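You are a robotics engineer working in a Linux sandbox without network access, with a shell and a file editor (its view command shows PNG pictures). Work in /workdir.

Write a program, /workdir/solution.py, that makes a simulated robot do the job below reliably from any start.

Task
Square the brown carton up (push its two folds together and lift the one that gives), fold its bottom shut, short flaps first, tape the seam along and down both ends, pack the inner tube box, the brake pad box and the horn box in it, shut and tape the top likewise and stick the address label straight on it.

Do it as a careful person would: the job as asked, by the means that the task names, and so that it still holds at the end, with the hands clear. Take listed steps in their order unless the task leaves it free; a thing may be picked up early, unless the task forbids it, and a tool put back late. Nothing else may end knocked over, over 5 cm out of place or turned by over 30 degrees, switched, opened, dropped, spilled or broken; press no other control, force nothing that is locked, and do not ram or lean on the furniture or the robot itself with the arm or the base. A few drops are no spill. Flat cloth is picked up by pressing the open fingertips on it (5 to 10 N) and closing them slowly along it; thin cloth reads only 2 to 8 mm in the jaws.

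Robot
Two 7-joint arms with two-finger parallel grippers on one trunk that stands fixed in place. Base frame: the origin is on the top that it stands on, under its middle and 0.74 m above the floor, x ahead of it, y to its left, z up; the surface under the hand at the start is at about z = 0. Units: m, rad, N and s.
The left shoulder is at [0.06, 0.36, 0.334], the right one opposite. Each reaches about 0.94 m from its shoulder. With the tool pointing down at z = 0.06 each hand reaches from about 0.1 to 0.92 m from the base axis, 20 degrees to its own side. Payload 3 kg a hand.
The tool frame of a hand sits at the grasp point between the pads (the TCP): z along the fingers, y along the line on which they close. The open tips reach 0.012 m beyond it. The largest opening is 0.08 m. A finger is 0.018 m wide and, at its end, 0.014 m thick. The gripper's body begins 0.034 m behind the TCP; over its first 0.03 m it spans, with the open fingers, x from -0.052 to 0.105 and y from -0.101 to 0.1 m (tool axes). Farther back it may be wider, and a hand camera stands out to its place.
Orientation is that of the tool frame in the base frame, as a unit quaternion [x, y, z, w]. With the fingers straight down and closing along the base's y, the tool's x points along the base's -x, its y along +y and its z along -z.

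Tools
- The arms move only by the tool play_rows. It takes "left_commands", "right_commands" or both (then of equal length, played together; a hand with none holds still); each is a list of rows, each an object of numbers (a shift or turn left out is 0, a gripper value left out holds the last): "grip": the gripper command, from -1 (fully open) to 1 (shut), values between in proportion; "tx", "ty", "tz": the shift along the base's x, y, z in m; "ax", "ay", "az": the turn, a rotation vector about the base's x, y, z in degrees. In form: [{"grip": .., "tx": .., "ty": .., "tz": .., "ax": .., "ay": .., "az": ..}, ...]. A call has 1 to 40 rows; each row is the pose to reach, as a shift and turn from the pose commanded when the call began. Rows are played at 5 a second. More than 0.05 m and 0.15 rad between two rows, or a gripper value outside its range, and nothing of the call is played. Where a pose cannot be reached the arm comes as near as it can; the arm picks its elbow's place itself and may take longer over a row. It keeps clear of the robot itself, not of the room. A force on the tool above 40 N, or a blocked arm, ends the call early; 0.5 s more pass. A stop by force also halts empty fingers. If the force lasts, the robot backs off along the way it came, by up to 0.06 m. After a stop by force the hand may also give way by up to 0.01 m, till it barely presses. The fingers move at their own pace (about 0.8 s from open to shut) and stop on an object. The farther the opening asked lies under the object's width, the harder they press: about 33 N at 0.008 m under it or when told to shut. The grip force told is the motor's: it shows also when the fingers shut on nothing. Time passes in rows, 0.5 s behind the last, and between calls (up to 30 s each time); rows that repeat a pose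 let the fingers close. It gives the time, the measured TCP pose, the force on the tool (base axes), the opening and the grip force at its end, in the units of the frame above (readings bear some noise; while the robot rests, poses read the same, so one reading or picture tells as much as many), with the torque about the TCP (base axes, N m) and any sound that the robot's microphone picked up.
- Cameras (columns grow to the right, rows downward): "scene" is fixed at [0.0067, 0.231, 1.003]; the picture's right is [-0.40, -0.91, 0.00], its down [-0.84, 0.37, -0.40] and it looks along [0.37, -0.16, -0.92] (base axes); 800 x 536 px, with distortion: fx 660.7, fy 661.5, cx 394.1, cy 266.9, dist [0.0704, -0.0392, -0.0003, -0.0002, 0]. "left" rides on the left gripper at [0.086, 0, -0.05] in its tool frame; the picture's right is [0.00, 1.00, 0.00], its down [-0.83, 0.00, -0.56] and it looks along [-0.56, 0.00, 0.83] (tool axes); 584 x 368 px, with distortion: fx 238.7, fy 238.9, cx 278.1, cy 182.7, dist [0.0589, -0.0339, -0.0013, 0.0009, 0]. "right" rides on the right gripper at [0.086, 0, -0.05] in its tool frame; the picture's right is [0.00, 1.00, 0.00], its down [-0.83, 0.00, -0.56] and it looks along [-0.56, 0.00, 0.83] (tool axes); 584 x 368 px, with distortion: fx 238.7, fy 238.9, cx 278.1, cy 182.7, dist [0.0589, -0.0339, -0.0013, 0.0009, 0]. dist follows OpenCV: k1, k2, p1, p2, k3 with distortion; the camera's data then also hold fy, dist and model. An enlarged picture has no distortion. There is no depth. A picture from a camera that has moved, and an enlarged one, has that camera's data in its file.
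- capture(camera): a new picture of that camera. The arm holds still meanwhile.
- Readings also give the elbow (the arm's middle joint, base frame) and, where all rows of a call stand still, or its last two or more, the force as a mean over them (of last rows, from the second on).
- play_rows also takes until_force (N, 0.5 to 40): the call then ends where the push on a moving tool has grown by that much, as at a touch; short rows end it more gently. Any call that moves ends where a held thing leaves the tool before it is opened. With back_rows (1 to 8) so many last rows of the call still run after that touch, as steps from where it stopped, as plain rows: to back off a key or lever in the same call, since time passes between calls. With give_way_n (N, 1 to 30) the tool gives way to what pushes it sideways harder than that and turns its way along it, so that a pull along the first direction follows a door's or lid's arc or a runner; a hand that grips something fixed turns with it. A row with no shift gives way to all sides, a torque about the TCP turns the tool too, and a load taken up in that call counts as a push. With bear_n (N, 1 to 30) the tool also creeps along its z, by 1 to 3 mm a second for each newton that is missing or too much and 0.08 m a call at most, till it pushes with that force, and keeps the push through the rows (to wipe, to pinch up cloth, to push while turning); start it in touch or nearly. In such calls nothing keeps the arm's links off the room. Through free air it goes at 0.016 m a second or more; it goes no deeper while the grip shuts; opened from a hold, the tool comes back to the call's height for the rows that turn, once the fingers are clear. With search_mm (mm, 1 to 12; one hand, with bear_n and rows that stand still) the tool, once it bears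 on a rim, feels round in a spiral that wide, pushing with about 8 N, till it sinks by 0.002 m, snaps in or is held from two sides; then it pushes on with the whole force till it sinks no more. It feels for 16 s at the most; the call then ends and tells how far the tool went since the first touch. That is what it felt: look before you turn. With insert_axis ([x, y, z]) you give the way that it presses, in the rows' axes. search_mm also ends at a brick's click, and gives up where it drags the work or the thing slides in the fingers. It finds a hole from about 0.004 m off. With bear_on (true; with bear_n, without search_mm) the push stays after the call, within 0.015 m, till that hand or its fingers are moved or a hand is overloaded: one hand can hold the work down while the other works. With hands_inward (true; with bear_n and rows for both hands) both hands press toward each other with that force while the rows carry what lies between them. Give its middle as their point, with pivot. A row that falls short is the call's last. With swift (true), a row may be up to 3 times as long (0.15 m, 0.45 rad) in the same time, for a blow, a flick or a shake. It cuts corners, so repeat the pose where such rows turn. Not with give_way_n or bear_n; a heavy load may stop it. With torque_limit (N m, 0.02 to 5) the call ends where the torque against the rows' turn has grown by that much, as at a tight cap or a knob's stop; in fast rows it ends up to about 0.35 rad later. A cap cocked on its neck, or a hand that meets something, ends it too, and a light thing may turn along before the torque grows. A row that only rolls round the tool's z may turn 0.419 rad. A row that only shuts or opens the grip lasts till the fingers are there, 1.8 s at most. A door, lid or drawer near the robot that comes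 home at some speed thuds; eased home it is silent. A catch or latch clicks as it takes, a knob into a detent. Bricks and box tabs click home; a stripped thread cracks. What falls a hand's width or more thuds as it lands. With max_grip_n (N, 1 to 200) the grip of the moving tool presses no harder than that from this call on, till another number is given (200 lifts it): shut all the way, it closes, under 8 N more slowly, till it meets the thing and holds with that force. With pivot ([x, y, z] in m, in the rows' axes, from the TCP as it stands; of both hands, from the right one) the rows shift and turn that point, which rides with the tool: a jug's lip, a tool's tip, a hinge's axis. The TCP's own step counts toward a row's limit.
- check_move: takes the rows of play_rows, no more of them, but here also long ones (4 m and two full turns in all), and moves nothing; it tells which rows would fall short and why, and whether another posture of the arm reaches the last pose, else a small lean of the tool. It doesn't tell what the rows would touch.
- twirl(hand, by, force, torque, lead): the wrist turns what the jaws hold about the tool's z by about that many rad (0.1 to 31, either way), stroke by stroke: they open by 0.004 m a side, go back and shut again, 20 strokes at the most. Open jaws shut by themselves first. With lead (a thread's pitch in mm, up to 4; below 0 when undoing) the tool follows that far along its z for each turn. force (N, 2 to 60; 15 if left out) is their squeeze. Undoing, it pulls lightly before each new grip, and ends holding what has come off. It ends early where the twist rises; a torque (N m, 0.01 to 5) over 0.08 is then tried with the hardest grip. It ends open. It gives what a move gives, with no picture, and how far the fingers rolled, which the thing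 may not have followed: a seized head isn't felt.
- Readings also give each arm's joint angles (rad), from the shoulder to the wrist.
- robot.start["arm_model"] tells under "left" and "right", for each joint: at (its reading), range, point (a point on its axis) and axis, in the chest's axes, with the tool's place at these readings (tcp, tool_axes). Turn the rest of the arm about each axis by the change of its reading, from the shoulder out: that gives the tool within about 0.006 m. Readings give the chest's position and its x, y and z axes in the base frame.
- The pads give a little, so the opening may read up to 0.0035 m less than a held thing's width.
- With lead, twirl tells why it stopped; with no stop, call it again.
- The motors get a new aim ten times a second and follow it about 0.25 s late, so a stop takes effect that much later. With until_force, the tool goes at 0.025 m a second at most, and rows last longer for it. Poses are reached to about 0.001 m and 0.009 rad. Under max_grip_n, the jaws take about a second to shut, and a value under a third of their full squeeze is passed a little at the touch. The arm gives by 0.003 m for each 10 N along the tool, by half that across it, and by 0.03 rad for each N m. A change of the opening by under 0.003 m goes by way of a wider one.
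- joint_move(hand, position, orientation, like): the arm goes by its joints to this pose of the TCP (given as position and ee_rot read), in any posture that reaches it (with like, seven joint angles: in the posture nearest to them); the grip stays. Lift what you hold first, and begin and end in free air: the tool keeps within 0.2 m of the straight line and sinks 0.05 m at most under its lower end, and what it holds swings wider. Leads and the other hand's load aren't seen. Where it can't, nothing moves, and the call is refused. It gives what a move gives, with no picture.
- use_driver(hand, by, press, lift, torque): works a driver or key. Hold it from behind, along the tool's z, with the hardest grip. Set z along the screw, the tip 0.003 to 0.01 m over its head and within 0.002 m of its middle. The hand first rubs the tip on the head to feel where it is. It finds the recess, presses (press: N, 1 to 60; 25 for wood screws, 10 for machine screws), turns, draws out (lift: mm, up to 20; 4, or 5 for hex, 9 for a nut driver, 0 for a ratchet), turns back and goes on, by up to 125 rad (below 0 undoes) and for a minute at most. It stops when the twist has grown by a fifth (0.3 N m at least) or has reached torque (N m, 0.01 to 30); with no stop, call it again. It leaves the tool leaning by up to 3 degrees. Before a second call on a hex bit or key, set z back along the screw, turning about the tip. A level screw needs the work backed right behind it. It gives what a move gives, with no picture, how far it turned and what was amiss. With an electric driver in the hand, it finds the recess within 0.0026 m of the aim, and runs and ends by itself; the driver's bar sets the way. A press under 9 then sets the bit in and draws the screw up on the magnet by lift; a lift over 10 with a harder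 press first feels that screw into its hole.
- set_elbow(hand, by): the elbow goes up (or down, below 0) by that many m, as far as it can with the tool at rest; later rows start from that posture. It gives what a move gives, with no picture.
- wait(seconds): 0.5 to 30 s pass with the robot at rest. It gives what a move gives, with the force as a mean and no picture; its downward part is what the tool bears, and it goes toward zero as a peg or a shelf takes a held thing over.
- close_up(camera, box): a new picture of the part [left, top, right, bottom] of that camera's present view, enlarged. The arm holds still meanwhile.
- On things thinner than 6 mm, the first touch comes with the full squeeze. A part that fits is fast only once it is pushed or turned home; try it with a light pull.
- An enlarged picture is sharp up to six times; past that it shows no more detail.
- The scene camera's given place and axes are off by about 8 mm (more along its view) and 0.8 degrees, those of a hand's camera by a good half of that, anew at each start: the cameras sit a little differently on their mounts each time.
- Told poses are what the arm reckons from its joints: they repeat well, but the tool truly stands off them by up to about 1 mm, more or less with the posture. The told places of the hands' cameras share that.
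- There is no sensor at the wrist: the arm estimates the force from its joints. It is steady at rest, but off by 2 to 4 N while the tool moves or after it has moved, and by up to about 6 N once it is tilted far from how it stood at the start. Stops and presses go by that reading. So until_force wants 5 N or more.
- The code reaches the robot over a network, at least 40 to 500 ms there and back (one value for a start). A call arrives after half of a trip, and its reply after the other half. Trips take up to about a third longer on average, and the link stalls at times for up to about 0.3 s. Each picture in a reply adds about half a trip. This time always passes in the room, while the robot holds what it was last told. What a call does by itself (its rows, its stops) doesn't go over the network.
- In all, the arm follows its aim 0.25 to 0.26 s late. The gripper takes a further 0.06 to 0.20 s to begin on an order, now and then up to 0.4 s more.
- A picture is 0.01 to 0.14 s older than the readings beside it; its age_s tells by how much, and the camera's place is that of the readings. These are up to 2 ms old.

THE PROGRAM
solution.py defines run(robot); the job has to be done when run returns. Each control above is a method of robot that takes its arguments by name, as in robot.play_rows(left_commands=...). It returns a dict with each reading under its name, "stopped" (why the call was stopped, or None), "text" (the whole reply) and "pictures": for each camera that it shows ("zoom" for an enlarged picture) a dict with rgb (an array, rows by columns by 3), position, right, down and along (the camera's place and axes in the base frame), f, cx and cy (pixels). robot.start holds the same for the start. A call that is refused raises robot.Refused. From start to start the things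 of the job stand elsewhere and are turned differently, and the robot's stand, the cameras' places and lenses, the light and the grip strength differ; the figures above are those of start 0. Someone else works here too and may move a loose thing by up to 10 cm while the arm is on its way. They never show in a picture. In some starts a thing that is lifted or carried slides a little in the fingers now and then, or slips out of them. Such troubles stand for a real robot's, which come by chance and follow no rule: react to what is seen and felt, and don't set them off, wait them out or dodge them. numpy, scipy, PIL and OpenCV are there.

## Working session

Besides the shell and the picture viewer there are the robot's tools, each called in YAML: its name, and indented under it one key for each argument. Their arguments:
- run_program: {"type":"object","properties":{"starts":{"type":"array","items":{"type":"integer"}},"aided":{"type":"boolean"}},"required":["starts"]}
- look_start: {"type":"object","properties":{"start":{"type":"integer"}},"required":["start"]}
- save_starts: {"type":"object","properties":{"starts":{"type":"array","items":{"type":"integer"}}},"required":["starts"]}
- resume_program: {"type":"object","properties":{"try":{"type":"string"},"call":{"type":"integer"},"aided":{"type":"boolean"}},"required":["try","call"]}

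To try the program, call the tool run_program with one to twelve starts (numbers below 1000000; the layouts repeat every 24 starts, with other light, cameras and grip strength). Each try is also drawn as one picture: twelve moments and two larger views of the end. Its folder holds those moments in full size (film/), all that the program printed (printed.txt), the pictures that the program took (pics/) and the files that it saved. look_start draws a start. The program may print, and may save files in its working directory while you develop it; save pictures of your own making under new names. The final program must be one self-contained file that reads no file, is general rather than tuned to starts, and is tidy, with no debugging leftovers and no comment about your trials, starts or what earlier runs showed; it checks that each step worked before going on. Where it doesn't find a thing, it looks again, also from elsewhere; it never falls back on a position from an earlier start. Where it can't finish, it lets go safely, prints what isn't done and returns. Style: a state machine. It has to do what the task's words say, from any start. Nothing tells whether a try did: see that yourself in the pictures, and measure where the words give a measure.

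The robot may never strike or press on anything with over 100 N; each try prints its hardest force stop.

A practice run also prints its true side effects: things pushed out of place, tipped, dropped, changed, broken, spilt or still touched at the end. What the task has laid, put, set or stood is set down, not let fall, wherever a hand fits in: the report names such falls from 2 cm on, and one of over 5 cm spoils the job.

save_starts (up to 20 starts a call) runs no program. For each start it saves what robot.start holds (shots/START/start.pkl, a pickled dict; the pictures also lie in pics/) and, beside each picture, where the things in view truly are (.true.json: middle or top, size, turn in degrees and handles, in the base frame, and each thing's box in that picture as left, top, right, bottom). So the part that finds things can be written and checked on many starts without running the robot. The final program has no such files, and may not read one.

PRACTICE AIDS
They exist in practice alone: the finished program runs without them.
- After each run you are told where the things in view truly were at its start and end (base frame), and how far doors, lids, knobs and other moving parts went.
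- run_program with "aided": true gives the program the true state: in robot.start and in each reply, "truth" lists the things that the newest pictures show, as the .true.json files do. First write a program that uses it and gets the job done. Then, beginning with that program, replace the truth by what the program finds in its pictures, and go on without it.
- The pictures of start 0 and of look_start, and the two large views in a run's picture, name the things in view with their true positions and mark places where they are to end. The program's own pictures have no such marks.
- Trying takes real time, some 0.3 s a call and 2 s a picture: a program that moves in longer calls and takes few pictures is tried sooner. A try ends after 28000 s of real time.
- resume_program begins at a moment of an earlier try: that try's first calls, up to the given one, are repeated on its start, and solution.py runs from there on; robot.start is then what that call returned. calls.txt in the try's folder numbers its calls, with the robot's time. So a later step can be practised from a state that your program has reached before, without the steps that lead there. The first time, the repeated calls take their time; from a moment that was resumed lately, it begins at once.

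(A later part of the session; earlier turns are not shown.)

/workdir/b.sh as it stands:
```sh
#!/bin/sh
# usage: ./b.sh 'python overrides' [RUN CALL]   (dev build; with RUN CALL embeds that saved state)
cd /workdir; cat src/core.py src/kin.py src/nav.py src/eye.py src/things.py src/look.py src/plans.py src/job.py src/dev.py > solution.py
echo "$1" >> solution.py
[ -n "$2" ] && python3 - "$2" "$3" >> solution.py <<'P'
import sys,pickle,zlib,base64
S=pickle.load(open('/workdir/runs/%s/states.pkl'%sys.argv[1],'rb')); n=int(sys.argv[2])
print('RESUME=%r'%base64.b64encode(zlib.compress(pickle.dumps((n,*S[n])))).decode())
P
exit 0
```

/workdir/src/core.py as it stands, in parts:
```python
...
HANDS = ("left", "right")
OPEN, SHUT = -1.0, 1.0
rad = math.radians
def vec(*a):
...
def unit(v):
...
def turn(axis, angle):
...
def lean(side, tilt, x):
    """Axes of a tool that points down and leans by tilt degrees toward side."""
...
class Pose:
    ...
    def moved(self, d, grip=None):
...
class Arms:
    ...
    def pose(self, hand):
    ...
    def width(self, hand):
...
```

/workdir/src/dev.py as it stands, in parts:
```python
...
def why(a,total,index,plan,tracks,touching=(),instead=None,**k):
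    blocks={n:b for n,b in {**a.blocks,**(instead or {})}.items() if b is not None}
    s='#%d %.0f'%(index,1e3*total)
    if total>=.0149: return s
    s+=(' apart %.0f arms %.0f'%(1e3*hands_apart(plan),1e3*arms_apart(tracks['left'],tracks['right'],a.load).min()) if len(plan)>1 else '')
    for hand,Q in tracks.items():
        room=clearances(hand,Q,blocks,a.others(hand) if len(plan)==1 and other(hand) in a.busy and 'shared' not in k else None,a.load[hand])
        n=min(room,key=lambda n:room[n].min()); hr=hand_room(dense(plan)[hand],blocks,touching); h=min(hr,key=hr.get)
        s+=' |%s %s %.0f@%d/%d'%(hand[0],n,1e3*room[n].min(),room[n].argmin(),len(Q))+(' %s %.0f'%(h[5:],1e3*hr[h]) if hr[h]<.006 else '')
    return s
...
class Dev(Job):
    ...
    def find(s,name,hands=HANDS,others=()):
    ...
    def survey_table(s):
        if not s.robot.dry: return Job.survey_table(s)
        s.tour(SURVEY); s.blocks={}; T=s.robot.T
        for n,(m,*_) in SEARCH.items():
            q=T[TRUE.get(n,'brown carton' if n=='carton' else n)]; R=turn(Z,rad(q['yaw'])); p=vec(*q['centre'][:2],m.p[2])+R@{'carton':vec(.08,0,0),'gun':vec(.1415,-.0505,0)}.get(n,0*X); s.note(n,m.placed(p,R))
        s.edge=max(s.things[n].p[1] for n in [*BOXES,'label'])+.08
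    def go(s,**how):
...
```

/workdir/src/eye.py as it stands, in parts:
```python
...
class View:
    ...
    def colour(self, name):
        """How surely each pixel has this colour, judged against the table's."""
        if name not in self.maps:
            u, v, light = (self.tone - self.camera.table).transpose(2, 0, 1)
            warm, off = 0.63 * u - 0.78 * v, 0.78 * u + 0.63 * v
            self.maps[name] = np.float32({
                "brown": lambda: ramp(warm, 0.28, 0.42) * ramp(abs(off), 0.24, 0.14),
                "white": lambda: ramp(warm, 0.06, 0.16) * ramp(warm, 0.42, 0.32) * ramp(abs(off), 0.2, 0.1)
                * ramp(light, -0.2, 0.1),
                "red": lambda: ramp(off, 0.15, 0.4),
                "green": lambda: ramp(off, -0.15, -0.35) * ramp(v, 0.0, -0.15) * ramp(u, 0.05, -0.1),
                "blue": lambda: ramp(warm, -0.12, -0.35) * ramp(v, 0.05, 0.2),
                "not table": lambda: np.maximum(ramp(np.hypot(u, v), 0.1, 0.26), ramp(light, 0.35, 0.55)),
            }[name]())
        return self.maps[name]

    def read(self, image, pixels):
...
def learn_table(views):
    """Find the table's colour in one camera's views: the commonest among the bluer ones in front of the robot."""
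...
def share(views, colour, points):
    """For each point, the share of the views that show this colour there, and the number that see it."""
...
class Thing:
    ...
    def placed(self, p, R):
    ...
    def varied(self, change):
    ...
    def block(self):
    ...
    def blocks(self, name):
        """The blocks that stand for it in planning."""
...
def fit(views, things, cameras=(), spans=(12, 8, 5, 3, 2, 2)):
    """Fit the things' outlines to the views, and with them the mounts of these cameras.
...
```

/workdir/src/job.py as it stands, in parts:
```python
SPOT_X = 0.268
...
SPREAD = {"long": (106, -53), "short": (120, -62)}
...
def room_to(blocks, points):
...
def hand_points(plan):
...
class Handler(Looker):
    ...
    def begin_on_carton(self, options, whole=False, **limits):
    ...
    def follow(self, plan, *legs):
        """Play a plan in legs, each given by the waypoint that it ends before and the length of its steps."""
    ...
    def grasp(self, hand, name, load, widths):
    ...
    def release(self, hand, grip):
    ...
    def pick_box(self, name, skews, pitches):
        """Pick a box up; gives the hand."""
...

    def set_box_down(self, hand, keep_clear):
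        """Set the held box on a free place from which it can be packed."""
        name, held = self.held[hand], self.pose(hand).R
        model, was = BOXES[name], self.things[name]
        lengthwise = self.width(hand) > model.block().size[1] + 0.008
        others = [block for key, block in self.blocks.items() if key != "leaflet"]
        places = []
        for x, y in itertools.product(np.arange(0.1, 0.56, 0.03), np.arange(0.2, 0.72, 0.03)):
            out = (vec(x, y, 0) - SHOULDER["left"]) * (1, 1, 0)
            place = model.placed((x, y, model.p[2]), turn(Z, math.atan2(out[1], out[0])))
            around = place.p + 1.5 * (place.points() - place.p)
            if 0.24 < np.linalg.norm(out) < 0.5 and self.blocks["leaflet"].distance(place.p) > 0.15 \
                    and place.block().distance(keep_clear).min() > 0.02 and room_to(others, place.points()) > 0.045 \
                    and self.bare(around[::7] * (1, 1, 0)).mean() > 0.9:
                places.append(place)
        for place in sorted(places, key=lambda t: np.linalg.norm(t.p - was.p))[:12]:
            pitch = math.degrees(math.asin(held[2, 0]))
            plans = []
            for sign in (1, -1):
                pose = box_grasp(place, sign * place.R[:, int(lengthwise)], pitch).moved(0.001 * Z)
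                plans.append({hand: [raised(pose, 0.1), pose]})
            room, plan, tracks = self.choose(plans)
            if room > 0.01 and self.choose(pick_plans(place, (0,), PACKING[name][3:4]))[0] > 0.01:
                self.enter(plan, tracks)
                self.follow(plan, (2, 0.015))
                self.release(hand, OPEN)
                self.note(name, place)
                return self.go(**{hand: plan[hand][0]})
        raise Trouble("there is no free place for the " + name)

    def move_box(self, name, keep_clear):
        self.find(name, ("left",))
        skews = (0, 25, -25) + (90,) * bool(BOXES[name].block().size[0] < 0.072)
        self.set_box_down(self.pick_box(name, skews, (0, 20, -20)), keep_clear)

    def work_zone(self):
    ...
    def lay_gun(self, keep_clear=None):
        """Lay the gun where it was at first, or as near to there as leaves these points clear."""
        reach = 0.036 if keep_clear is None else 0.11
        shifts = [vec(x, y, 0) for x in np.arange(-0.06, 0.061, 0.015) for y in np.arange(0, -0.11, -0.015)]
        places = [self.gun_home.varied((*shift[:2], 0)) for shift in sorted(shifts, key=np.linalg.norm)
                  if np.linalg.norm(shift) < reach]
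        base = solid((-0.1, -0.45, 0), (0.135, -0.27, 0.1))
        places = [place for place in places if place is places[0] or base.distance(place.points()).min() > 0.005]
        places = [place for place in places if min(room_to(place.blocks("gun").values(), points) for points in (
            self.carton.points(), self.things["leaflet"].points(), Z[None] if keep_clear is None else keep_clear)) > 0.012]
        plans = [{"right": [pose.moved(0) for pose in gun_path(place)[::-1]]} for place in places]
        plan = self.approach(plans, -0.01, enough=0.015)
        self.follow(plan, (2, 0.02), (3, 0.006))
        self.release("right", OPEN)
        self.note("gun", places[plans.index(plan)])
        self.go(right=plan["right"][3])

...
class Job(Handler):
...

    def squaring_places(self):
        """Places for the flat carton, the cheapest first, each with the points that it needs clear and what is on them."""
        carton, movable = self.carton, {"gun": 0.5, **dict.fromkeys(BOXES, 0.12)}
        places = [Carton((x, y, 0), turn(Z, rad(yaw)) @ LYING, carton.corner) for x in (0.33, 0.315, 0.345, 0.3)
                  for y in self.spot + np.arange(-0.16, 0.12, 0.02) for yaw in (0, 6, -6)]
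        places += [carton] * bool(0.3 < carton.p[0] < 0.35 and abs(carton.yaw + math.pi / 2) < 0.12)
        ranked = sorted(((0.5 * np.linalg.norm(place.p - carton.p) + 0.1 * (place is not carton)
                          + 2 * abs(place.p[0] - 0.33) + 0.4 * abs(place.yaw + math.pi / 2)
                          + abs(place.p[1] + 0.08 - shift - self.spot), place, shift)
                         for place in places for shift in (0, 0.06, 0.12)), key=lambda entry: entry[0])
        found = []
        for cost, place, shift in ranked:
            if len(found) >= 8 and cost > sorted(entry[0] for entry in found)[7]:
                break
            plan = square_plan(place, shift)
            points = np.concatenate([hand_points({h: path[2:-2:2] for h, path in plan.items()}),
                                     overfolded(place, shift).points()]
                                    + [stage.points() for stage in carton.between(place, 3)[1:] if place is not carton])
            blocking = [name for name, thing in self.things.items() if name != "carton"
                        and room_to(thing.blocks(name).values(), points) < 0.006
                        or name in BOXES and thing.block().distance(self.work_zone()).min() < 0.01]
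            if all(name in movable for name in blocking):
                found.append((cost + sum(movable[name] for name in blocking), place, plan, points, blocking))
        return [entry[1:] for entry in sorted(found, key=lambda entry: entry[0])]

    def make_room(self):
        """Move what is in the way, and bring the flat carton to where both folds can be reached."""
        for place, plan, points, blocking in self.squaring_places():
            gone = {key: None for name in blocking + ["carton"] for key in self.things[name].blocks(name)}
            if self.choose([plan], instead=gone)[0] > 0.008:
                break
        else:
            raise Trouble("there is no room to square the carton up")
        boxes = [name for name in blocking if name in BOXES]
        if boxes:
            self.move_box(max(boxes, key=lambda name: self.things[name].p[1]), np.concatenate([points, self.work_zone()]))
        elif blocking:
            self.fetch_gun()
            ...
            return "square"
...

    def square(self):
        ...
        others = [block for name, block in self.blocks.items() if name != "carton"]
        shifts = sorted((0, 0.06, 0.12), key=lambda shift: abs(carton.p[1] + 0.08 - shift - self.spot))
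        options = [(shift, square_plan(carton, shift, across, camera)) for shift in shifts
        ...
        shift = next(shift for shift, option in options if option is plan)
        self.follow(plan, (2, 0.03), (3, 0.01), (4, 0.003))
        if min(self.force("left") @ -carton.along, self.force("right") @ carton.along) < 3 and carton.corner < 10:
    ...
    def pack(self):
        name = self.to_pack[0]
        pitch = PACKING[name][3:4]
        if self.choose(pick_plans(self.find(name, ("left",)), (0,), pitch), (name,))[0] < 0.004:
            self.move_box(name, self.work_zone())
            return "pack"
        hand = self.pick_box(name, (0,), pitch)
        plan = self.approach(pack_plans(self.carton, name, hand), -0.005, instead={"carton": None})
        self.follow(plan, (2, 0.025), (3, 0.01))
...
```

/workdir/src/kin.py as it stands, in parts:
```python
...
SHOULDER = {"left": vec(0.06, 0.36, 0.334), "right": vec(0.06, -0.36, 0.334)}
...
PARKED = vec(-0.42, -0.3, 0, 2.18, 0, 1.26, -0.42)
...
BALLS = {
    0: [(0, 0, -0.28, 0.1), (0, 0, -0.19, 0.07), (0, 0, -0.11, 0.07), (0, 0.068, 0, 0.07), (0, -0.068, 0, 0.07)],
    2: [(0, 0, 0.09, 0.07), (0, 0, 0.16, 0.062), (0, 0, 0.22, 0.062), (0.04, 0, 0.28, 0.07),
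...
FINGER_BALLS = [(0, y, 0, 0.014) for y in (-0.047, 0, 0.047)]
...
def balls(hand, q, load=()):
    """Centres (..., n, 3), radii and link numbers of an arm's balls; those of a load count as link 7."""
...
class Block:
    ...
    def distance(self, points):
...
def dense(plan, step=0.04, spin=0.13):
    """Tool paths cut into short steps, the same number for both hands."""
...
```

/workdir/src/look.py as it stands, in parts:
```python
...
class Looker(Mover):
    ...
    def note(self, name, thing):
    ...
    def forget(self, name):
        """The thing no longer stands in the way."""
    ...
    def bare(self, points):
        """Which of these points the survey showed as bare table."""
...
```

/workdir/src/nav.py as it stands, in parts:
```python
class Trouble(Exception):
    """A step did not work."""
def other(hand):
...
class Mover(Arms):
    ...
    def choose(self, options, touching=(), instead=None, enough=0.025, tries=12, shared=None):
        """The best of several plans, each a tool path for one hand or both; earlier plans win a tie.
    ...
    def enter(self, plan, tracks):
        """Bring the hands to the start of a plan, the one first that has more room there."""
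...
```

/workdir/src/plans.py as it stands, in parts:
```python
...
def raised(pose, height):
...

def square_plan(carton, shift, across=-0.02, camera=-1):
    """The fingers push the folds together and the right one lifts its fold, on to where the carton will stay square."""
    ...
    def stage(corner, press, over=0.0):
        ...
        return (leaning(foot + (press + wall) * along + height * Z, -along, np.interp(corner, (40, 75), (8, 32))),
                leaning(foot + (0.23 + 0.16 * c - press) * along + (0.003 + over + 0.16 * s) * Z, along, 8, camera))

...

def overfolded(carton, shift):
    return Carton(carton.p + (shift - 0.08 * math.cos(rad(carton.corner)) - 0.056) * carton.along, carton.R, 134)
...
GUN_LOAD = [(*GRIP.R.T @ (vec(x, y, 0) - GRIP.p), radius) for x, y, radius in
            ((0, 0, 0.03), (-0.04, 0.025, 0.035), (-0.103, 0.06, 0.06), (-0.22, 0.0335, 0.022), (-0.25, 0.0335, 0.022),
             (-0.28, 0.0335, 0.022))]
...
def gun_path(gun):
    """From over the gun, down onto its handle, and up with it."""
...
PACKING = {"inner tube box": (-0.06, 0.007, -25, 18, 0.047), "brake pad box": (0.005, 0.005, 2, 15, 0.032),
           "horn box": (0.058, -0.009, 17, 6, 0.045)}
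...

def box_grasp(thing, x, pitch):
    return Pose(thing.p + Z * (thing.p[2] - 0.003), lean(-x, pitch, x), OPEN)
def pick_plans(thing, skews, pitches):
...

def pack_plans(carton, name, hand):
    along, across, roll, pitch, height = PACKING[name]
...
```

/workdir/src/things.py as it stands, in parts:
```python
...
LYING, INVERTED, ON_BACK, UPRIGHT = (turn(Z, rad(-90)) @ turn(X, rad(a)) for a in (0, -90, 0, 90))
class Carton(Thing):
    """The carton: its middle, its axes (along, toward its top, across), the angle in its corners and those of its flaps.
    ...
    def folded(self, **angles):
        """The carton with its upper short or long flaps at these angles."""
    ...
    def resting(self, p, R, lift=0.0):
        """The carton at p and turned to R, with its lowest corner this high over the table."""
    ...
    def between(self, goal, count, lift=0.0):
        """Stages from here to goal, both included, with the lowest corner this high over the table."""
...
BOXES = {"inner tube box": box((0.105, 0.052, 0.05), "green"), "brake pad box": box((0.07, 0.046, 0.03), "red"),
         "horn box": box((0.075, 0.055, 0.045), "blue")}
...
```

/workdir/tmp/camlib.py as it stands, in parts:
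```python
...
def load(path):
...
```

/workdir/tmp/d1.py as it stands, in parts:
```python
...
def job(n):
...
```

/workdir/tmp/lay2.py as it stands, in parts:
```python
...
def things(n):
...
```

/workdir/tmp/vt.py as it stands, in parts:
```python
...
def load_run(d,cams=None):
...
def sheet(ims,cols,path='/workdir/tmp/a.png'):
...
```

```bash
cd /workdir; cat > tmp/d2.py <<'E'
import sys; sys.path.insert(0,'/workdir/tmp')
from d1 import *
a=job(12); a.blocks={k:v for k,v in a.blocks.items() if k=='leaflet'}; print(a.things['leaflet'].p)
def one(hand,path):
    t,m=a.fit(hand,dense({hand:path})[hand],a.blocks,None,999); return m.max()
for hand,cam in (('left',1),('right',-1),('right',1)):
  print(hand,cam,'rows x_finger; columns y')
  ys=np.arange(-.16,.25,.04); print('    ',ys*100)
  for x in (.26,.29,.32,.35,.38,.41):
    print(x,np.array([max(-99,1e3*one(hand,square_plan(Carton((x,y,0),LYING,2),0,0,cam)[hand])) for y in ys]))
E
python3 tmp/d2.py
```

```text
[ 1. -0.  0.]
left 1 rows x_finger; columns y
     [-16. -12.  -8.  -4.   0.   4.   8.  12.  16.  20.  24.]
0.26 [-25. -37. -41. -99. -99. -99. -99. -99. -99. -99. -99.]
0.29 [-13. -20. -21. -54. -99. -99. -99. -99. -99. -99.   2.]
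0.32 [ 6. -0. -0. -6.  5.  7.  0.  0.  1.  8. 17.]
0.35 [20. 11.  6. 20. 24. 25. 20. 18. 22. 25. 26.]
0.38 [25. 25. 27. 29. 33. 34. 31. 29. 28. 27. 30.]
0.41 [28. 25. 27. 31. 36. 36. 33. 31. 30. 33. 36.]
right -1 rows x_finger; columns y
     [-16. -12.  -8.  -4.   0.   4.   8.  12.  16.  20.  24.]
0.26 [-99. -99. -99. -99. -99. -99.   4. -11.  25.  33.  34.]
0.29 [-99. -99. -99. -99.  -2.  12.   9.  10.  30.  32.  32.]
0.32 [ -1. -99.   1.   8.  14.  21.  27.  25.  29.  30.  29.]
0.35 [16. 15. 18. 23. 31. 39. 26. 26. 27. 29. 28.]
0.38 [31. 33. 35. 40. 46. 43. 31. 25. 26. 27. 26.]
0.41 [44. 52. 53. 57. 61. 51. 35. 26. 25. 26. 25.]
right 1 rows x_finger; columns y
     [-16. -12.  -8.  -4.   0.   4.   8.  12.  16.  20.  24.]
0.26 [-99. -99. -99. -99. -99. -99.  13.  25.  25.  51.  60.]
0.29 [-99. -99. -99. -99. -99.  11.  25.  25.  39.  64.  80.]
0.32 [-3.  0.  0.  7. 15. 25. 25. 32. 56. 76. 82.]
0.35 [15. 18. 20. 22. 25. 25. 33. 50. 69. 83. 83.]
0.38 [25. 25. 25. 25. 28. 40. 54. 67. 83. 85. 84.]
0.41 [30. 30. 31. 38. 49. 58. 67. 77. 80. 83. 81.]
```

```bash
cd /workdir; python3 - <<'E'
import re
s=open('src/job.py').read()
a=s.index('    def squaring_places(self):'); b=s.index('    def make_room(self):')
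s=s[:a]+'''    def squaring_places(self):
        """Places for the flat carton, the cheapest first, each with a plan, the points to be clear and what is on them."""
        carton, movable = self.carton, {"gun": 0.5, **dict.fromkeys(BOXES, 0.12)}
        places = [carton.resting((x, y, 0), LYING) for x in (0.33, 0.315, 0.345, 0.3)
                  for y in self.spot + np.arange(-0.16, 0.12, 0.015)]
        places += [carton] * bool(0.3 < carton.p[0] < 0.37 and abs(carton.yaw + math.pi / 2) < 0.12)
        crowding = {name for name in BOXES if self.things[name].block().distance(self.work_zone()).min() < 0.01}
        found = []
        for place in places:
            dragged = [stage.points() for stage in carton.between(place, 3)[1:] if place is not carton]
            for cost, shift, plan in square_plans(place):
                points = np.concatenate([hand_points({h: path[2:-2:2] for h, path in plan.items()}),
                                         overfolded(place, shift).points()] + dragged)
                blocking = crowding | {name for name, thing in self.things.items()
                                       if name != "carton" and room_to(thing.blocks(name).values(), points) < 0.007}
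                if all(name in movable for name in blocking):
                    cost += sum(movable[name] for name in blocking) + 0.5 * abs(place.p[1] + 0.08 - shift - self.spot)
                    cost += (place is not carton) * (0.1 + 0.5 * np.linalg.norm(place.p - carton.p))
                    found.append((cost + abs(place.p[0] - 0.335), place, plan, points, sorted(blocking)))
        return [entry[1:] for entry in sorted(found, key=lambda entry: entry[0])]

'''+s[b:]
a=s.index('        shifts = sorted((0, 0.06, 0.12)'); b=s.index('        self.follow(plan, (2, 0.03), (3, 0.01), (4, 0.003))')
s=s[:a]+'''        options = sorted(square_plans(carton), key=lambda o: o[0] + 0.5 * abs(carton.p[1] + 0.08 - o[1] - self.spot))
        options = [option for option in options if room_to(others, overfolded(carton, option[1]).points()) > 0.002]
        plan = self.begin_on_carton([plan for _, _, plan in options], enough=0.015)
        shift = next(shift for _, shift, option in options if option is plan)
'''+s[b:]
open('src/job.py','w').write(s)
s=open('src/plans.py').read()
s=s.replace("def square_plan(carton, shift, across=-0.02, camera=-1):","def square_plan(carton, shift, across):")
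s=s.replace("* Z, along, 8, camera))","* Z, along, 8, -1))")
s=s.replace('''def overfolded(carton, shift):''','''def square_plans(carton):
    """Each with its cost and with how far the carton goes to the right meanwhile."""
    return [(cost, shift, square_plan(carton, shift, x - carton.p[0])) for shift in (0, 0.06, 0.12)
            for x, cost in ((0.365, 0), (0.35, 0.03), (0.336, 0.12)) if abs(x - carton.p[0]) < 0.038]


def overfolded(carton, shift):''')
open('src/plans.py','w').write(s)
E
./b.sh ''; sed -i 's/P\[:8\]/P[:3]/' tmp/d1.py; python3 tmp/d1.py 0 1 2 4 5 6 12
```

```text
0 carton [314. -36.   7.] 10 spot 0.0 gun [ 475. -394.   29.] -1
 t 3.7 168
   [330. -85.   7.] 0 shift -13 ['gun'] #0 9 apart 180 arms 59 |l joints 17@21/35 at table 6 |r joints 9@0/35 0.2s
   [330. -55.   7.] 0 shift 47 ['gun'] #0 14 apart 180 arms 99 |l joints 14@21/34 at table 6 |r joints 22@0/34 0.2s
   [345. -85.   7.] 0 shift -13 ['gun'] #0 9 apart 180 arms 59 |l joints 17@21/35 at table 6 |r joints 9@0/35 0.2s
1 carton [332. -30.   7.] 8 spot 0.0 gun [ 428. -440.   29.] -20
 t 3.7 313
   [330.   5.   7.] 0 shift 47 ['inner tube box'] #0 10 apart 180 arms 16 |l joints 10@21/34 at table 6 |r joints 26@0/34 0.2s
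   [330.   5.   7.] 0 shift 106 ['inner tube box'] #0 10 apart 180 arms 16 |l joints 10@21/34 at table 6 |r joints 26@33/34 0.2s
   [315.   5.   7.] 0 shift 47 ['inner tube box'] #0 10 apart 180 arms 16 |l joints 10@21/34 at table 6 |r joints 26@0/34 0.2s
2 carton [304. -60.   7.] 2 spot 0.0 gun [ 504. -366.   29.] 2
 t 3.6 180
   [300.  95.   7.] 0 shift -13 ['horn box', 'inner tube box'] #0 9 apart 180 arms 50 |l joints 9@0/35 at brake pad box 4 |r joints 16@26/35 0.2s
   [ 330. -130.    7.] 0 shift -13 ['gun', 'inner tube box'] #0 -5 apart 180 arms 86 |l joints 18@21/35 at feeder -2 |r joints 1@25/35 0.2s
   [330. -70.   7.] 0 shift 47 ['gun', 'inner tube box'] #0 15 apart 180 arms 96 |l joints 15@21/34 at table 6 |r joints 21@0/34 0.2s
4 carton [ 294. -207.    7.] -6 spot 0.0 gun [ 467. -564.   29.] -17
 t 3.8 119
   [ 330. -130.    7.] 0 shift -13 ['horn box', 'inner tube box'] #0 -1 apart 180 arms 86 |l joints 18@21/35 at feeder -0 |r joints 1@25/35 0.2s
   [ 345. -130.    7.] 0 shift -13 ['horn box', 'inner tube box'] #0 -1 apart 180 arms 86 |l joints 18@21/35 at feeder -0 |r joints 1@25/35 0.2s
   [ 330. -100.    7.] 0 shift 47 ['horn box', 'inner tube box'] #0 17 0.2s
5 carton [306.  43.   7.] 11 spot 0.039 gun [ 380. -290.   29.] -8
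 t 3.8 168
   [330. -16.   7.] 0 shift 47 ['gun'] #0 10 apart 180 arms 96 |l joints 20@21/34 at brake pad box 3 |r joints 19@3/34 0.2s
   [330.  14.   7.] 0 shift 106 ['gun'] #0 10 apart 180 arms 100 |l joints 18@0/34 at brake pad box 3 |r joints 20@3/34 0.2s
   [330. -31.   7.] 0 shift 47 ['gun'] #0 17 0.2s
6 carton [230. -74.   7.] -15 spot 0.0 gun [ 499. -351.   29.] 3
 t 3.7 18
   [ 330. -160.    7.] 0 shift 47 ['gun', 'inner tube box'] #0 6 apart 180 arms 84 |l self 25@4/34 at feeder 2 |r joints 6@10/34 0.2s
   [ 345. -160.    7.] 0 shift 47 ['gun', 'inner tube box'] #0 6 apart 180 arms 84 |l self 25@4/34 at feeder 2 |r joints 6@10/34 0.2s
   [ 330. -160.    7.] 0 shift 47 ['gun', 'inner tube box'] #0 6 apart 180 arms 89 |l self 25@3/34 at feeder 2 |r joints 7@0/34 0.2s
12 carton [365. -61.   7.] -4 spot 0.0 gun [ 477. -378.   29.] 28
 t 3.8 257
   [330. -25.   7.] 0 shift 47 ['inner tube box'] #0 17 0.2s
   [315. -25.   7.] 0 shift 47 ['inner tube box'] #0 17 0.2s
   [315. -10.   7.] 0 shift 47 ['inner tube box'] #0 12 apart 180 arms 102 |l joints 12@21/34 at table 6 |r joints 13@3/34 0.2s
```

```bash
cd /workdir; cat > tmp/d3.py <<'E'
import sys; sys.path.insert(0,'/workdir/tmp')
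from d1 import *
a=job(int(sys.argv[1])); place,plan,points,blocking=a.squaring_places()[0]
a.forget('gun'); a.load['right']=GUN_LOAD
for dx in (-.03,0,.03,.06):
  for dy in (0,-.03,-.06,-.09,-.105):
    pl=a.gun_home.varied((dx,dy,0)); P={"right": [pose.moved(0) for pose in gun_path(pl)[::-1]]}
    room,p,tr=a.choose([P],enough=.015)
    print(dx,dy,[round(1e3*room_to(pl.blocks('gun').values(),q)) for q in (a.carton.points(),a.things['leaflet'].points(),points)],why(a,room,0,p,tr) if p else None)
E
python3 tmp/d3.py 0
```

```text
-0.03 0 [41, 116, -24] #0 -27 |r self -27@3/7
-0.03 -0.03 [71, 141, -8] #0 -24 |r self -24@3/7
-0.03 -0.06 [101, 157, -1] #0 -13 |r self -13@3/7
-0.03 -0.09 [130, 176, 11] #0 4 |r self 4@3/7
-0.03 -0.105 [145, 187, 26] #0 9 |r joints 9@3/7
0 0 [44, 102, -24] #0 3 |r self 3@3/7
0 -0.03 [74, 115, -8] #0 6 |r self 6@3/7
0 -0.06 [103, 133, -1] #0 14 |r self 14@3/7
0 -0.09 [133, 156, 10] #0 15
0 -0.105 [147, 168, 25] #0 15
0.03 0 [49, 74, -14] #0 15
0.03 -0.03 [79, 91, -8] #0 15
0.03 -0.06 [108, 114, -1] #0 15
0.03 -0.09 [138, 139, 10] #0 15
0.03 -0.105 [153, 152, 25] #0 15
0.06 0 [54, 49, -8] #0 15
0.06 -0.03 [84, 72, -8] #0 15
0.06 -0.06 [113, 99, 12] #0 15
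0.06 -0.09 [143, 127, 16] #0 15
0.06 -0.105 [158, 142, 28] #0 15
```

```bash
cd /workdir; python3 - <<'E'
s=open('src/job.py').read()
s=s.replace("reach = 0.036 if keep_clear is None else 0.11","reach = 0.036 if keep_clear is None else 0.14")
s=s.replace("np.arange(0, -0.11, -0.015)]","np.arange(0, -0.125, -0.015)]")
open('src/job.py','w').write(s)
E
./b.sh ''; (time python3 tmp/dry.py 0 > tmp/o0.txt 2>&1) 2>&1 | grep real & (python3 tmp/dry.py 12 > tmp/o12.txt 2>&1); wait; cat tmp/o0.txt tmp/o12.txt
```

```text
real	0m23.328s
0 survey:
10 make_room: [#0 12 |r joints 12@3/7 at gun roll 5] [#0 15]
23 make_room: [#0 25]
33 square: [#2 15]
50 invert: [#7 20]
69 spread_long: [#6 11 apart 41 arms 11 |l pole 11@9/14 |r self 30@9/14]
84 fold_short: [#4 25]
92 fold_long: [#10 21] [#0 18]
109 tape: [#0 15 |r joints 28@3/7 at gun roll 5] [#0 16] [#1 25] [#3 15]
141 check_tape:
146 lay_down: [#2 20]
164 stand_up: [#0 25]
176 spread_long: [#9 7 apart 5 arms 16 |l self 31@0/14 |r pole 18@8/14]
187 spread_short: [#2 22]
202 pack: [#18 6 |r joints 20@2/7 at carton 2]
pack: there is no free place for the inner tube box
CRASH RuntimeError('no recovery') 
0 survey:
10 make_room: [#2 25]
make_room: there is no free place for the inner tube box
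CRASH RuntimeError('no recovery') 
```

```bash
cd /workdir; cat > tmp/d3.py <<'E'
import sys; sys.path.insert(0,'/workdir/tmp')
from d1 import *
a=job(int(sys.argv[1])); name='inner tube box'; a.forget(name); model=BOXES[name]; print(a.edge)
keep=a.work_zone(); others = [block for key, block in a.blocks.items() if key != "leaflet"]
for x in np.arange(.55,.09,-.03):
  s=''
  for y in np.arange(.71,.19,-.03):
    out = (vec(x, y, 0) - SHOULDER["left"]) * (1, 1, 0)
    place = model.placed((x, y, model.p[2]), turn(Z, math.atan2(out[1], out[0])))
    around = place.p + 1.5 * (place.points() - place.p)
    c=[0.24 < np.linalg.norm(out) < 0.5, a.blocks["leaflet"].distance(place.p) > 0.15, place.block().distance(keep).min() > 0.02, room_to(others, place.points()) > 0.045, a.bare(around[::7] * (1, 1, 0)).mean() > 0.9]
    s+='rLkoB'[c.index(False)] if False in c else '.'
  print('%.2f'%x,s)
E
python3 tmp/d3.py 12;  python3 tmp/d3.py 0
```

```text
0.5
0.55 rrrrrrrrr...ooorrr
0.52 rrrrrrBBoooooooLLL
0.49 rrrrBBoooooooooLLL
0.46 rrBBBBoooooooooLLL
0.43 rBBBBBooooooooooLL
0.40 BBBBBBooooooooookk
0.37 BBBBBBBooooooookkk
0.34 BBBBBBBooooooo..kk
0.31 BBBBBBBBoooooookkk
0.28 BBBBBBBoorrrrrrkkk
0.25 BBBBBBBrrrrrrrrrrk
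0.22 BBBBBBrrrrrrrrrrrr
0.19 BBBBBrrrrrrrrrrrrr
0.16 BBBBBrrrrrrrrrrrrr
0.13 BBBBBrrrrrrrrrrrrr
0.10 BBBBrrrrrrrrrrrrrr
0.489
0.55 rrrrrrrrr.oooLLrrr
0.52 rrrrrrBBoooooLLLLL
0.49 rrrrBBBoooooooLLLL
0.46 rrBBBBBBooooooLLLL
0.43 rBBBBBBBoooooooLLL
0.40 BBBBBBBoooooooookL
0.37 BBBBBBoooooooookkk
0.34 BBBBBBooooooooookk
0.31 BBBBBBoooooooookkk
0.28 BBBBBBBoorrrrrrkkk
0.25 BBBBBBBrrrrrrrrrrk
0.22 BBBBBBrrrrrrrrrrrr
0.19 BBBBBrrrrrrrrrrrrr
0.16 BBBBBrrrrrrrrrrrrr
0.13 BBBBBrrrrrrrrrrrrr
0.10 BBBBrrrrrrrrrrrrrr
```

```bash
cd /workdir; cat > tmp/v2.py <<'E'
import sys; sys.path.insert(0,'/workdir/tmp')
from vt import *
ims=[]
for n in range(12):
    V,T,cams=load_run('/workdir/runs/041_start%d'%n)
    for c in cams.values(): learn_table([v for v in V if v.camera is c])
    xs,ys=np.arange(.8,-.2,-.005),np.arange(1.0,-1.0,-.005)
    G=np.stack(np.meshgrid(xs,ys,0,indexing='ij'),-1)[:,:,0]
    t,c=share(V,'not table',G); im=np.uint8(np.dstack([255*(1-t)*(c>0)]*2+[np.where(c>0,255*(1-t),120)]))
    for y in np.arange(-.8,.81,.2): im[:6,int((1-y)/.005)]=(0,255,0)
    for y in (.36,-.36): cv2.circle(im,(int((1-y)/.005),int((.8-.06)/.005)),15,(0,200,0))
    cv2.putText(im,str(n),(3,22),0,.55,(0,255,255),1); ims.append(im)
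sheet(ims,4)
E
python3 tmp/v2.py
```

```text
(no output)
```

View /workdir/tmp/a.png

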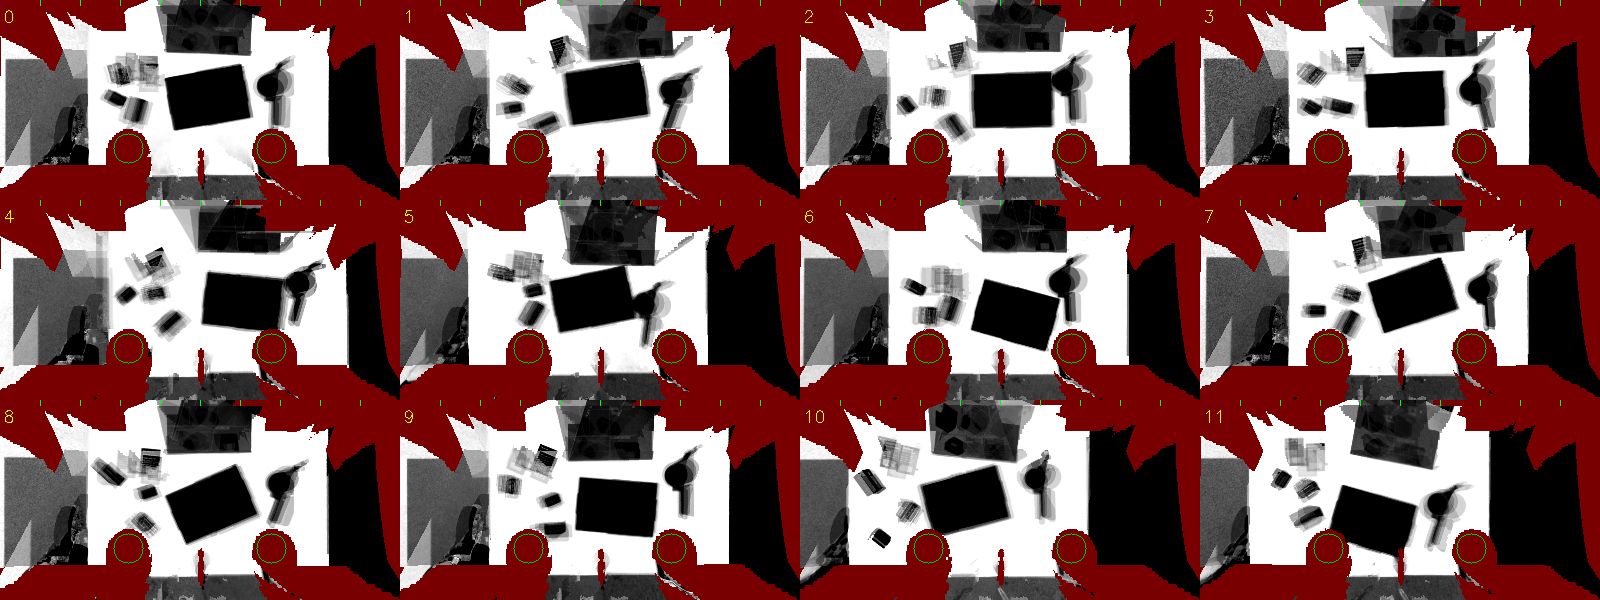

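```bash
cd /workdir; python3 - <<'E'
s=open('src/job.py').read()
a=s.index('    def set_box_down(self'); b=s.index('    def move_box(self')
s=s[:a]+'''    def packable(self, name, thing, margin):
        """Whether a box that stands like this can be picked up when its turn comes, with the open carton at the spot."""
        instead = dict.fromkeys(list(PACKING)[:list(PACKING).index(name) + 1] + ["gun roll", "gun head", "gun handle"])
        if self.carton.end == 0:
            instead["carton"] = Carton((SPOT_X, self.spot + 0.01, 0), UPRIGHT).folded(
                **{kind: rest for kind, (_, rest) in SPREAD.items()}).block()
        plans = pick_plans(thing, (0,), PACKING[name][3:4])
        return self.choose(plans, instead=instead, enough=margin + 0.001, loaded=False)[0] > margin

    def set_box_down(self, hand, keep_clear):
        """Set the held box on a free place from which it can be packed."""
        name, pitch = self.held[hand], math.degrees(math.asin(self.pose(hand).R[2, 0]))
        model, was = BOXES[name], self.things[name]
        lengthwise = self.width(hand) > model.block().size[1] + 0.008
        others = [block for key, block in self.blocks.items() if key != "leaflet"]
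        places = [model.placed((x, y, model.p[2]), turn(Z, rad(yaw))) for x in np.arange(0.12, 0.66, 0.03)
                  for y in np.arange(0.2, 0.72, 0.03) for yaw in (0, 45, 90, 135)]
        for place in sorted(places, key=lambda place: np.linalg.norm(place.p - was.p)):
            points = place.points()
            if np.linalg.norm((place.p - SHOULDER["left"])[:2]) < 0.24 or self.blocks["leaflet"].distance(place.p) < 0.15 \\
                    or place.block().distance(keep_clear).min() < 0.02 or room_to(others, points) < 0.04 \\
                    or self.bare((1.5 * points[::7] - 0.5 * place.p) * (1, 1, 0)).mean() < 0.9:
                continue
            poses = [box_grasp(place, sign * place.R[:, int(lengthwise)], pitch).moved(0.001 * Z, OPEN) for sign in (1, -1)]
            room, plan, tracks = self.choose([{hand: [raised(pose, 0.1), pose]} for pose in poses], enough=0.02)
            if room > 0.015 and self.packable(name, place, 0.015):
                over, down = plan[hand]
                self.enter({hand: [over.moved(0)]}, tracks)
                self.go(**{hand: down.moved(0)}, step=0.015, hold=1)
                self.release(hand, OPEN)
                self.note(name, place)
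                return self.go(**{hand: over})
        raise Trouble("there is no free place for the " + name)

'''+s[b:]
s=s.replace('''        crowding = {name for name in BOXES if self.things[name].block().distance(self.work_zone()).min() < 0.01}
''','''        crowding = {name for name in BOXES if self.things[name].block().distance(self.work_zone()).min() < 0.01
                    or not self.packable(name, self.things[name], 0.006)}
''')
s=s.replace('''        pitch = PACKING[name][3:4]
        if self.choose(pick_plans(self.find(name, ("left",)), (0,), pitch), (name,))[0] < 0.004:
            self.move_box(name, self.work_zone())
            return "pack"
        hand = self.pick_box(name, (0,), pitch)
''','''        if not self.packable(name, self.find(name, ("left",)), 0.003):
            self.move_box(name, self.work_zone())
            return "pack"
        hand = self.pick_box(name, (0,), PACKING[name][3:4])
''')
s=s.replace(''', enough=margin + 0.001, loaded=False)''',''', enough=margin + 0.001)''')
open('src/job.py','w').write(s)
s=open('src/dev.py').read()
s=s.replace("s.edge=max(s.things[n].p[1] for n in [*BOXES,'label'])+.08","s.edge=max(s.things['leaflet'].p[1]+.58,max(s.things[n].p[1] for n in [*BOXES,'label'])+.06)")
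open('src/dev.py','w').write(s)
E
./b.sh ''; (time python3 tmp/dry.py 0 > tmp/o0.txt 2>&1) 2>&1 | grep real & (python3 tmp/dry.py 12 > tmp/o12.txt 2>&1); wait; cat tmp/o0.txt tmp/o12.txt
```

```text
real	0m10.145s
0 survey:
10 make_room: [#0 2 |l joints 42@4/7 at feeder 1]
23 make_room: [#11 25]
make_room: there is no free place for the inner tube box
CRASH RuntimeError('no recovery') 
0 survey:
10 make_room: [#43 -2 |r joints 3@6/7]
make_room: it is out of reach
CRASH RuntimeError('no recovery') 
```

```bash
cd /workdir; cat > tmp/d4.py <<'E'
import sys; sys.path.insert(0,'/workdir/tmp')
from d1 import *
for n in map(int,sys.argv[1:]):
  a=job(n); s='%2d'%n
  for name in PACKING:
    t=a.things[name]
    instead = dict.fromkeys(list(PACKING)[:list(PACKING).index(name) + 1] + ["gun roll", "gun head", "gun handle"])
    instead["carton"] = Carton((SPOT_X, a.spot + 0.01, 0), UPRIGHT).folded(**{kind: rest for kind, (_, rest) in SPREAD.items()}).block()
    P=pick_plans(t,(0,),PACKING[name][3:4]); room,p,tr=a.choose(P,instead=instead,enough=.0151)
    if room>.006: continue
    s+='\n   %s (%.2f,%.2f) '%(name[:5],*t.p[:2])+(why(a,room,P.index(p),p,tr,instead=instead) if p else 'None')
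    skews = (0, 25, -25) + (90,) * bool(BOXES[name].block().size[0] < 0.072)
    P=pick_plans(t,skews,(0,20,-20)); room,p,tr=a.choose(P,touching=(name,),enough=.0151,tries=99)
    s+=' >> '+(why(a,room,P.index(p),p,tr,touching=(name,)) if p else 'None')
  print(s)
E
python3 tmp/d4.py 0 1 2 3 4 5 6 7 8 9 10 11 > tmp/o0.txt & python3 tmp/d4.py 12 13 14 15 16 17 18 20 21 22 23 > tmp/o12.txt; wait; cat tmp/o0.txt tmp/o12.txt | grep -v guessed
```

```text
 0
   inner (0.25,0.30) #2 -41 |r carton -33@2/7 at carton -14 >> #6 15
   horn  (0.42,0.38) #0 -5 |l joints 50@4/7 at feeder -2 >> #0 2 |l joints 42@4/7 at feeder 1
 1
   inner (0.20,0.26) #2 -55 |r carton -52@2/7 at carton -18 >> #6 1 |r self 25@5/7
   brake (0.26,0.42) #3 -18 |r carton -15@2/7 >> #41 15
 2
   inner (0.18,0.21) #2 -222 |r carton -28@2/7 at carton -74 >> #30 11 |r inner tube box 79@2/7
   horn  (0.32,0.30) #3 -12 |r carton -12@2/7 at carton -4 >> #2 15
 3
   inner (0.28,0.29) #3 1 |r carton 25@2/7 at carton 0 >> #2 15
   brake (0.27,0.43) #1 2 |l joints 2@5/7 >> #5 15
 4
   inner (0.20,0.15) None >> #2 15
   horn  (0.34,0.23) #0 -110 |l carton -40@2/7 at carton -37 >> #19 15
 5
   inner (0.24,0.32) #2 -94 |r carton -41@2/7 at carton -31 >> #6 15
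   brake (0.35,0.33) #0 -52 |l joints -5@6/7 at feeder -17 >> #42 5 |r self 25@5/7 at inner tube box 2
 6
   inner (0.26,0.24) #1 -183 |l joints -68@6/7 at carton -61 >> #2 15
   horn  (0.23,0.34) #3 -29 |r carton -7@2/7 >> #10 15
 7
   inner (0.20,0.25) #2 -198 |r carton -39@2/7 at carton -66 >> #11 15
   brake (0.26,0.41) #2 -25 |r carton -25@2/7 >> #40 7 |l pole 7@6/7
   horn  (0.33,0.24) #0 -57 |l carton -22@2/7 at carton -19 >> #1 15
 8
   brake (0.34,0.26) #1 -118 |l carton -26@2/7 at carton -39 >> #19 15
   horn  (0.20,0.27) #3 -58 |r carton -32@2/7 at carton -19 >> #31 -7 |r horn box 79@2/7
 9
   inner (0.17,0.23) None >> #31 -6 |r self 27@2/7
   brake (0.30,0.24) #2 -162 |r carton -44@2/7 at carton -54 >> #2 15
10
   horn  (0.25,0.43) None >> #10 12 |r joints 13@2/7
11
   inner (0.22,0.44) None >> #22 -12 |r joints 17@2/7
12
   inner (0.28,0.28) #1 -82 |l carton -12@2/7 at carton -27 >> #2 15
   brake (0.23,0.38) None >> #43 -2 |r joints 3@6/7
13
   inner (0.26,0.23) #0 -217 |l joints -200@2/7 at carton -72 >> #2 15
   brake (0.28,0.35) #3 -36 |r carton -36@2/7 >> #7 15
   horn  (0.37,0.22) #0 -177 |l carton -23@3/7 at carton -59 >> #0 15
14
   brake (0.19,0.53) #0 4 |l joints 4@5/7 >> #4 15 |l joints 15@5/7
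15
   inner (0.24,0.33) #3 -38 |r carton -38@2/7 >> #19 15
16
   inner (0.28,0.23) #0 -148 |l joints -33@6/7 at carton -49 >> #2 15
17
   horn  (0.30,0.43) #1 0 |l joints 0@5/7 at feeder 4 >> #29 15
18
20
   inner (0.23,0.42) None >> #35 8 |r joints 15@2/7
21
   brake (0.04,0.23) None >> #11 -5 |r pole 7@6/7
   horn  (0.29,0.26) #3 -98 |r carton -31@2/7 at carton -33 >> #2 15
22
   inner (0.18,0.25) #2 -157 |r carton -41@2/7 at carton -52 >> #11 6 |r self 37@6/7
   brake (0.30,0.38) #2 -10 |r joints 0@6/7 >> #2 15
   horn  (0.35,0.23) #0 -231 |l carton -25@2/7 at carton -77 >> #0 15
23
   brake (0.18,0.53) #0 -15 |l carton -15@2/7 >> #16 15
   horn  (0.37,0.45) #0 -5 |l joints 24@0/7 at feeder -2 >> #0 2 |l joints 16@0/7 at feeder 1
```

```bash
cd /workdir; python3 - <<'E'
s=open('src/kin.py').read()
s=s.replace("0: [(0, 0, -0.28, 0.1), (0, 0, -0.19, 0.07),","0: [(-0.025, 0, -0.3, 0.1), (0, 0, -0.25, 0.074), (0, 0, -0.19, 0.07),")
open('src/kin.py','w').write(s)
s=open('src/plans.py').read()
a=s.index('def box_grasp('); b=s.index('def pack_plans(')
s=s[:a]+'''def box_grasp(thing, yaw, pitch, roll=0):
    """The hand on a box, turned by yaw from its length, leaning by pitch with the camera up and by roll to the side."""
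    x = turn(Z, rad(yaw)) @ thing.R[:, 0]
    depth = 0.003 + 0.0005 * abs(roll)
    return Pose(thing.p + Z * (thing.p[2] - depth), turn(x, rad(roll)) @ lean(-x, pitch, x), OPEN)


def lifted(hand, grasp):
    """Up from a grasp, and a little away from the arm's base where that is near."""
    out = (grasp.p - SHOULDER[hand]) * (1, 1, 0)
    return [raised(grasp, 0.05), grasp.moved(0.1 * Z + unit(out) * np.clip(0.3 - np.linalg.norm(out), 0, 0.05), grasp.grip)]


def pick_plans(thing, grasps):
    """Plans to pick a box up, from both ends and with both hands, for each grasp (yaw, pitch, roll)."""
    poses = [box_grasp(thing, yaw + end, pitch, roll) for yaw, pitch, roll in grasps for end in (0, 180)]
    return [{hand: lifted(hand, pose)[::-1] + [pose]} for pose in poses for hand in HANDS]


def any_grasps(thing):
    """The grasps by which a box can be carried, the squarest first."""
    grasps = list(itertools.product((0, 20, -20), (0, 20, -20, 40, -40), (0, 12, -12)))
    if thing.block().size[0] < 0.072:
        grasps += [(90, pitch, 0) for pitch in (0, 20, -20, 40, -40)]
    return sorted(grasps, key=lambda g: min(abs(g[0]), 30) + abs(g[1]) / 3 + 2 * abs(g[2]))


'''+s[b:]
open('src/plans.py','w').write(s)
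s=open('tmp/d4.py').read()
s=s.replace("P=pick_plans(t,(0,),PACKING[name][3:4])","P=pick_plans(t,[(0,PACKING[name][3],0)])").replace("P=pick_plans(t,skews,(0,20,-20))","G=any_grasps(t); P=pick_plans(t,G)").replace("tries=99","tries=250").replace("s+=' >> '+","s+=' >> '+str(G[P.index(p)//4])+")
s=s.replace("""'+(why(a,room,P.index(p),p,tr,instead=instead) if p else 'None')""","'").replace("""*t.p[:2])+(why(a,room,P.index(p),p,tr,instead=instead) if p else 'None')""","*t.p[:2])+'%.0f'%(room*1e3)").replace("s+='\\n   %s","s+='  %s")
open('tmp/d4.py','w').write(s)
s=open('src/dev.py').read()
s=s.replace("a.others(hand) if len(plan)==1 and other(hand) in a.busy and 'shared' not in k else None","None if len(plan)>1 or 'shared' in k else a.others(hand) if other(hand) in a.busy else balls(other(hand),PARKED,FINGER_BALLS)[:2]")
open('src/dev.py','w').write(s)
E
./b.sh ''; python3 tmp/d4.py 0 1 2 3 4 5 6 7 8 9 10 11 > tmp/o0.txt & python3 tmp/d4.py 12 13 14 15 16 17 18 20 21 22 23 > tmp/o12.txt; wait; cat tmp/o0.txt tmp/o12.txt | grep -v guessed
```

```text
 0  inner (0.25,0.30) -41 >> (0, 20, 0)#5 15  horn  (0.42,0.38) -5 >> (20, 0, 12)#100 15
 1  inner (0.20,0.26) -55 >> (0, 40, 0)#12 15  brake (0.26,0.42) -15 >> (0, 40, 0)#12 15
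 2  inner (0.18,0.21) -222 >> (-20, 20, 0)#45 15  horn  (0.32,0.30) -12 >> (0, 0, 0)#1 15
 3  inner (0.28,0.29) 1 >> (0, 0, 0)#1 15
 4  inner (0.20,0.15) -333 >> (0, 0, 0)#1 15  horn  (0.34,0.23) -110 >> (0, 0, 12)#31 15
 5  inner (0.24,0.32) -94 >> (0, 20, 0)#5 15  brake (0.35,0.33) -52 >> (90, 20, 0)#88 5 |l joints 14@0/5 at inner tube box 2
 6  inner (0.26,0.24) -183 >> (0, 0, 0)#1 15  horn  (0.23,0.34) -20 >> (0, -20, 0)#9 15
 7  inner (0.20,0.25) -198 >> (0, -20, 0)#11 15  brake (0.26,0.41) -17 >> (0, 40, 0)#14 15  horn  (0.33,0.24) -57 >> (0, 0, 0)#0 15
 8  brake (0.34,0.26) -68 >> (90, 0, 0)#52 15  horn  (0.20,0.27) -58 >> (-20, 40, 0)#79 15
 9  inner (0.17,0.23) -141 >> (0, 40, 0)#14 15  brake (0.30,0.24) -162 >> (0, 0, 0)#1 15
10  horn  (0.25,0.43) -26 >> (0, 40, 0)#14 15
11  inner (0.22,0.44) -1000 >> (20, -40, 0)#73 15
12  inner (0.28,0.28) -82 >> (0, 0, 0)#1 15  brake (0.23,0.38) -1000 >> (0, 40, 0)#12 15
13  inner (0.26,0.23) -217 >> (0, 0, 0)#1 15  brake (0.28,0.35) -13 >> (0, 20, 0)#7 15  horn  (0.37,0.22) -177 >> (0, 0, 0)#0 15
14
15  inner (0.24,0.33) -22 >> (0, -20, 0)#9 15
16  inner (0.28,0.23) -148 >> (0, 0, 0)#1 15
17
18
20  inner (0.23,0.42) -19 >> (0, 40, 0)#12 15
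21  brake (0.04,0.23) -1000 >> (-20, 40, 0)#80 9 |l joints 9@2/5  horn  (0.29,0.26) -98 >> (0, 0, 0)#1 15
22  inner (0.18,0.25) -157 >> (0, 40, 0)#12 15  brake (0.30,0.38) -3 >> (0, 0, 0)#1 15  horn  (0.35,0.23) -231 >> (0, 0, 0)#0 15
23  brake (0.18,0.53) 5 >> (0, 20, 0)#4 15  horn  (0.37,0.45) -5 >> (0, 0, 12)#28 15
```

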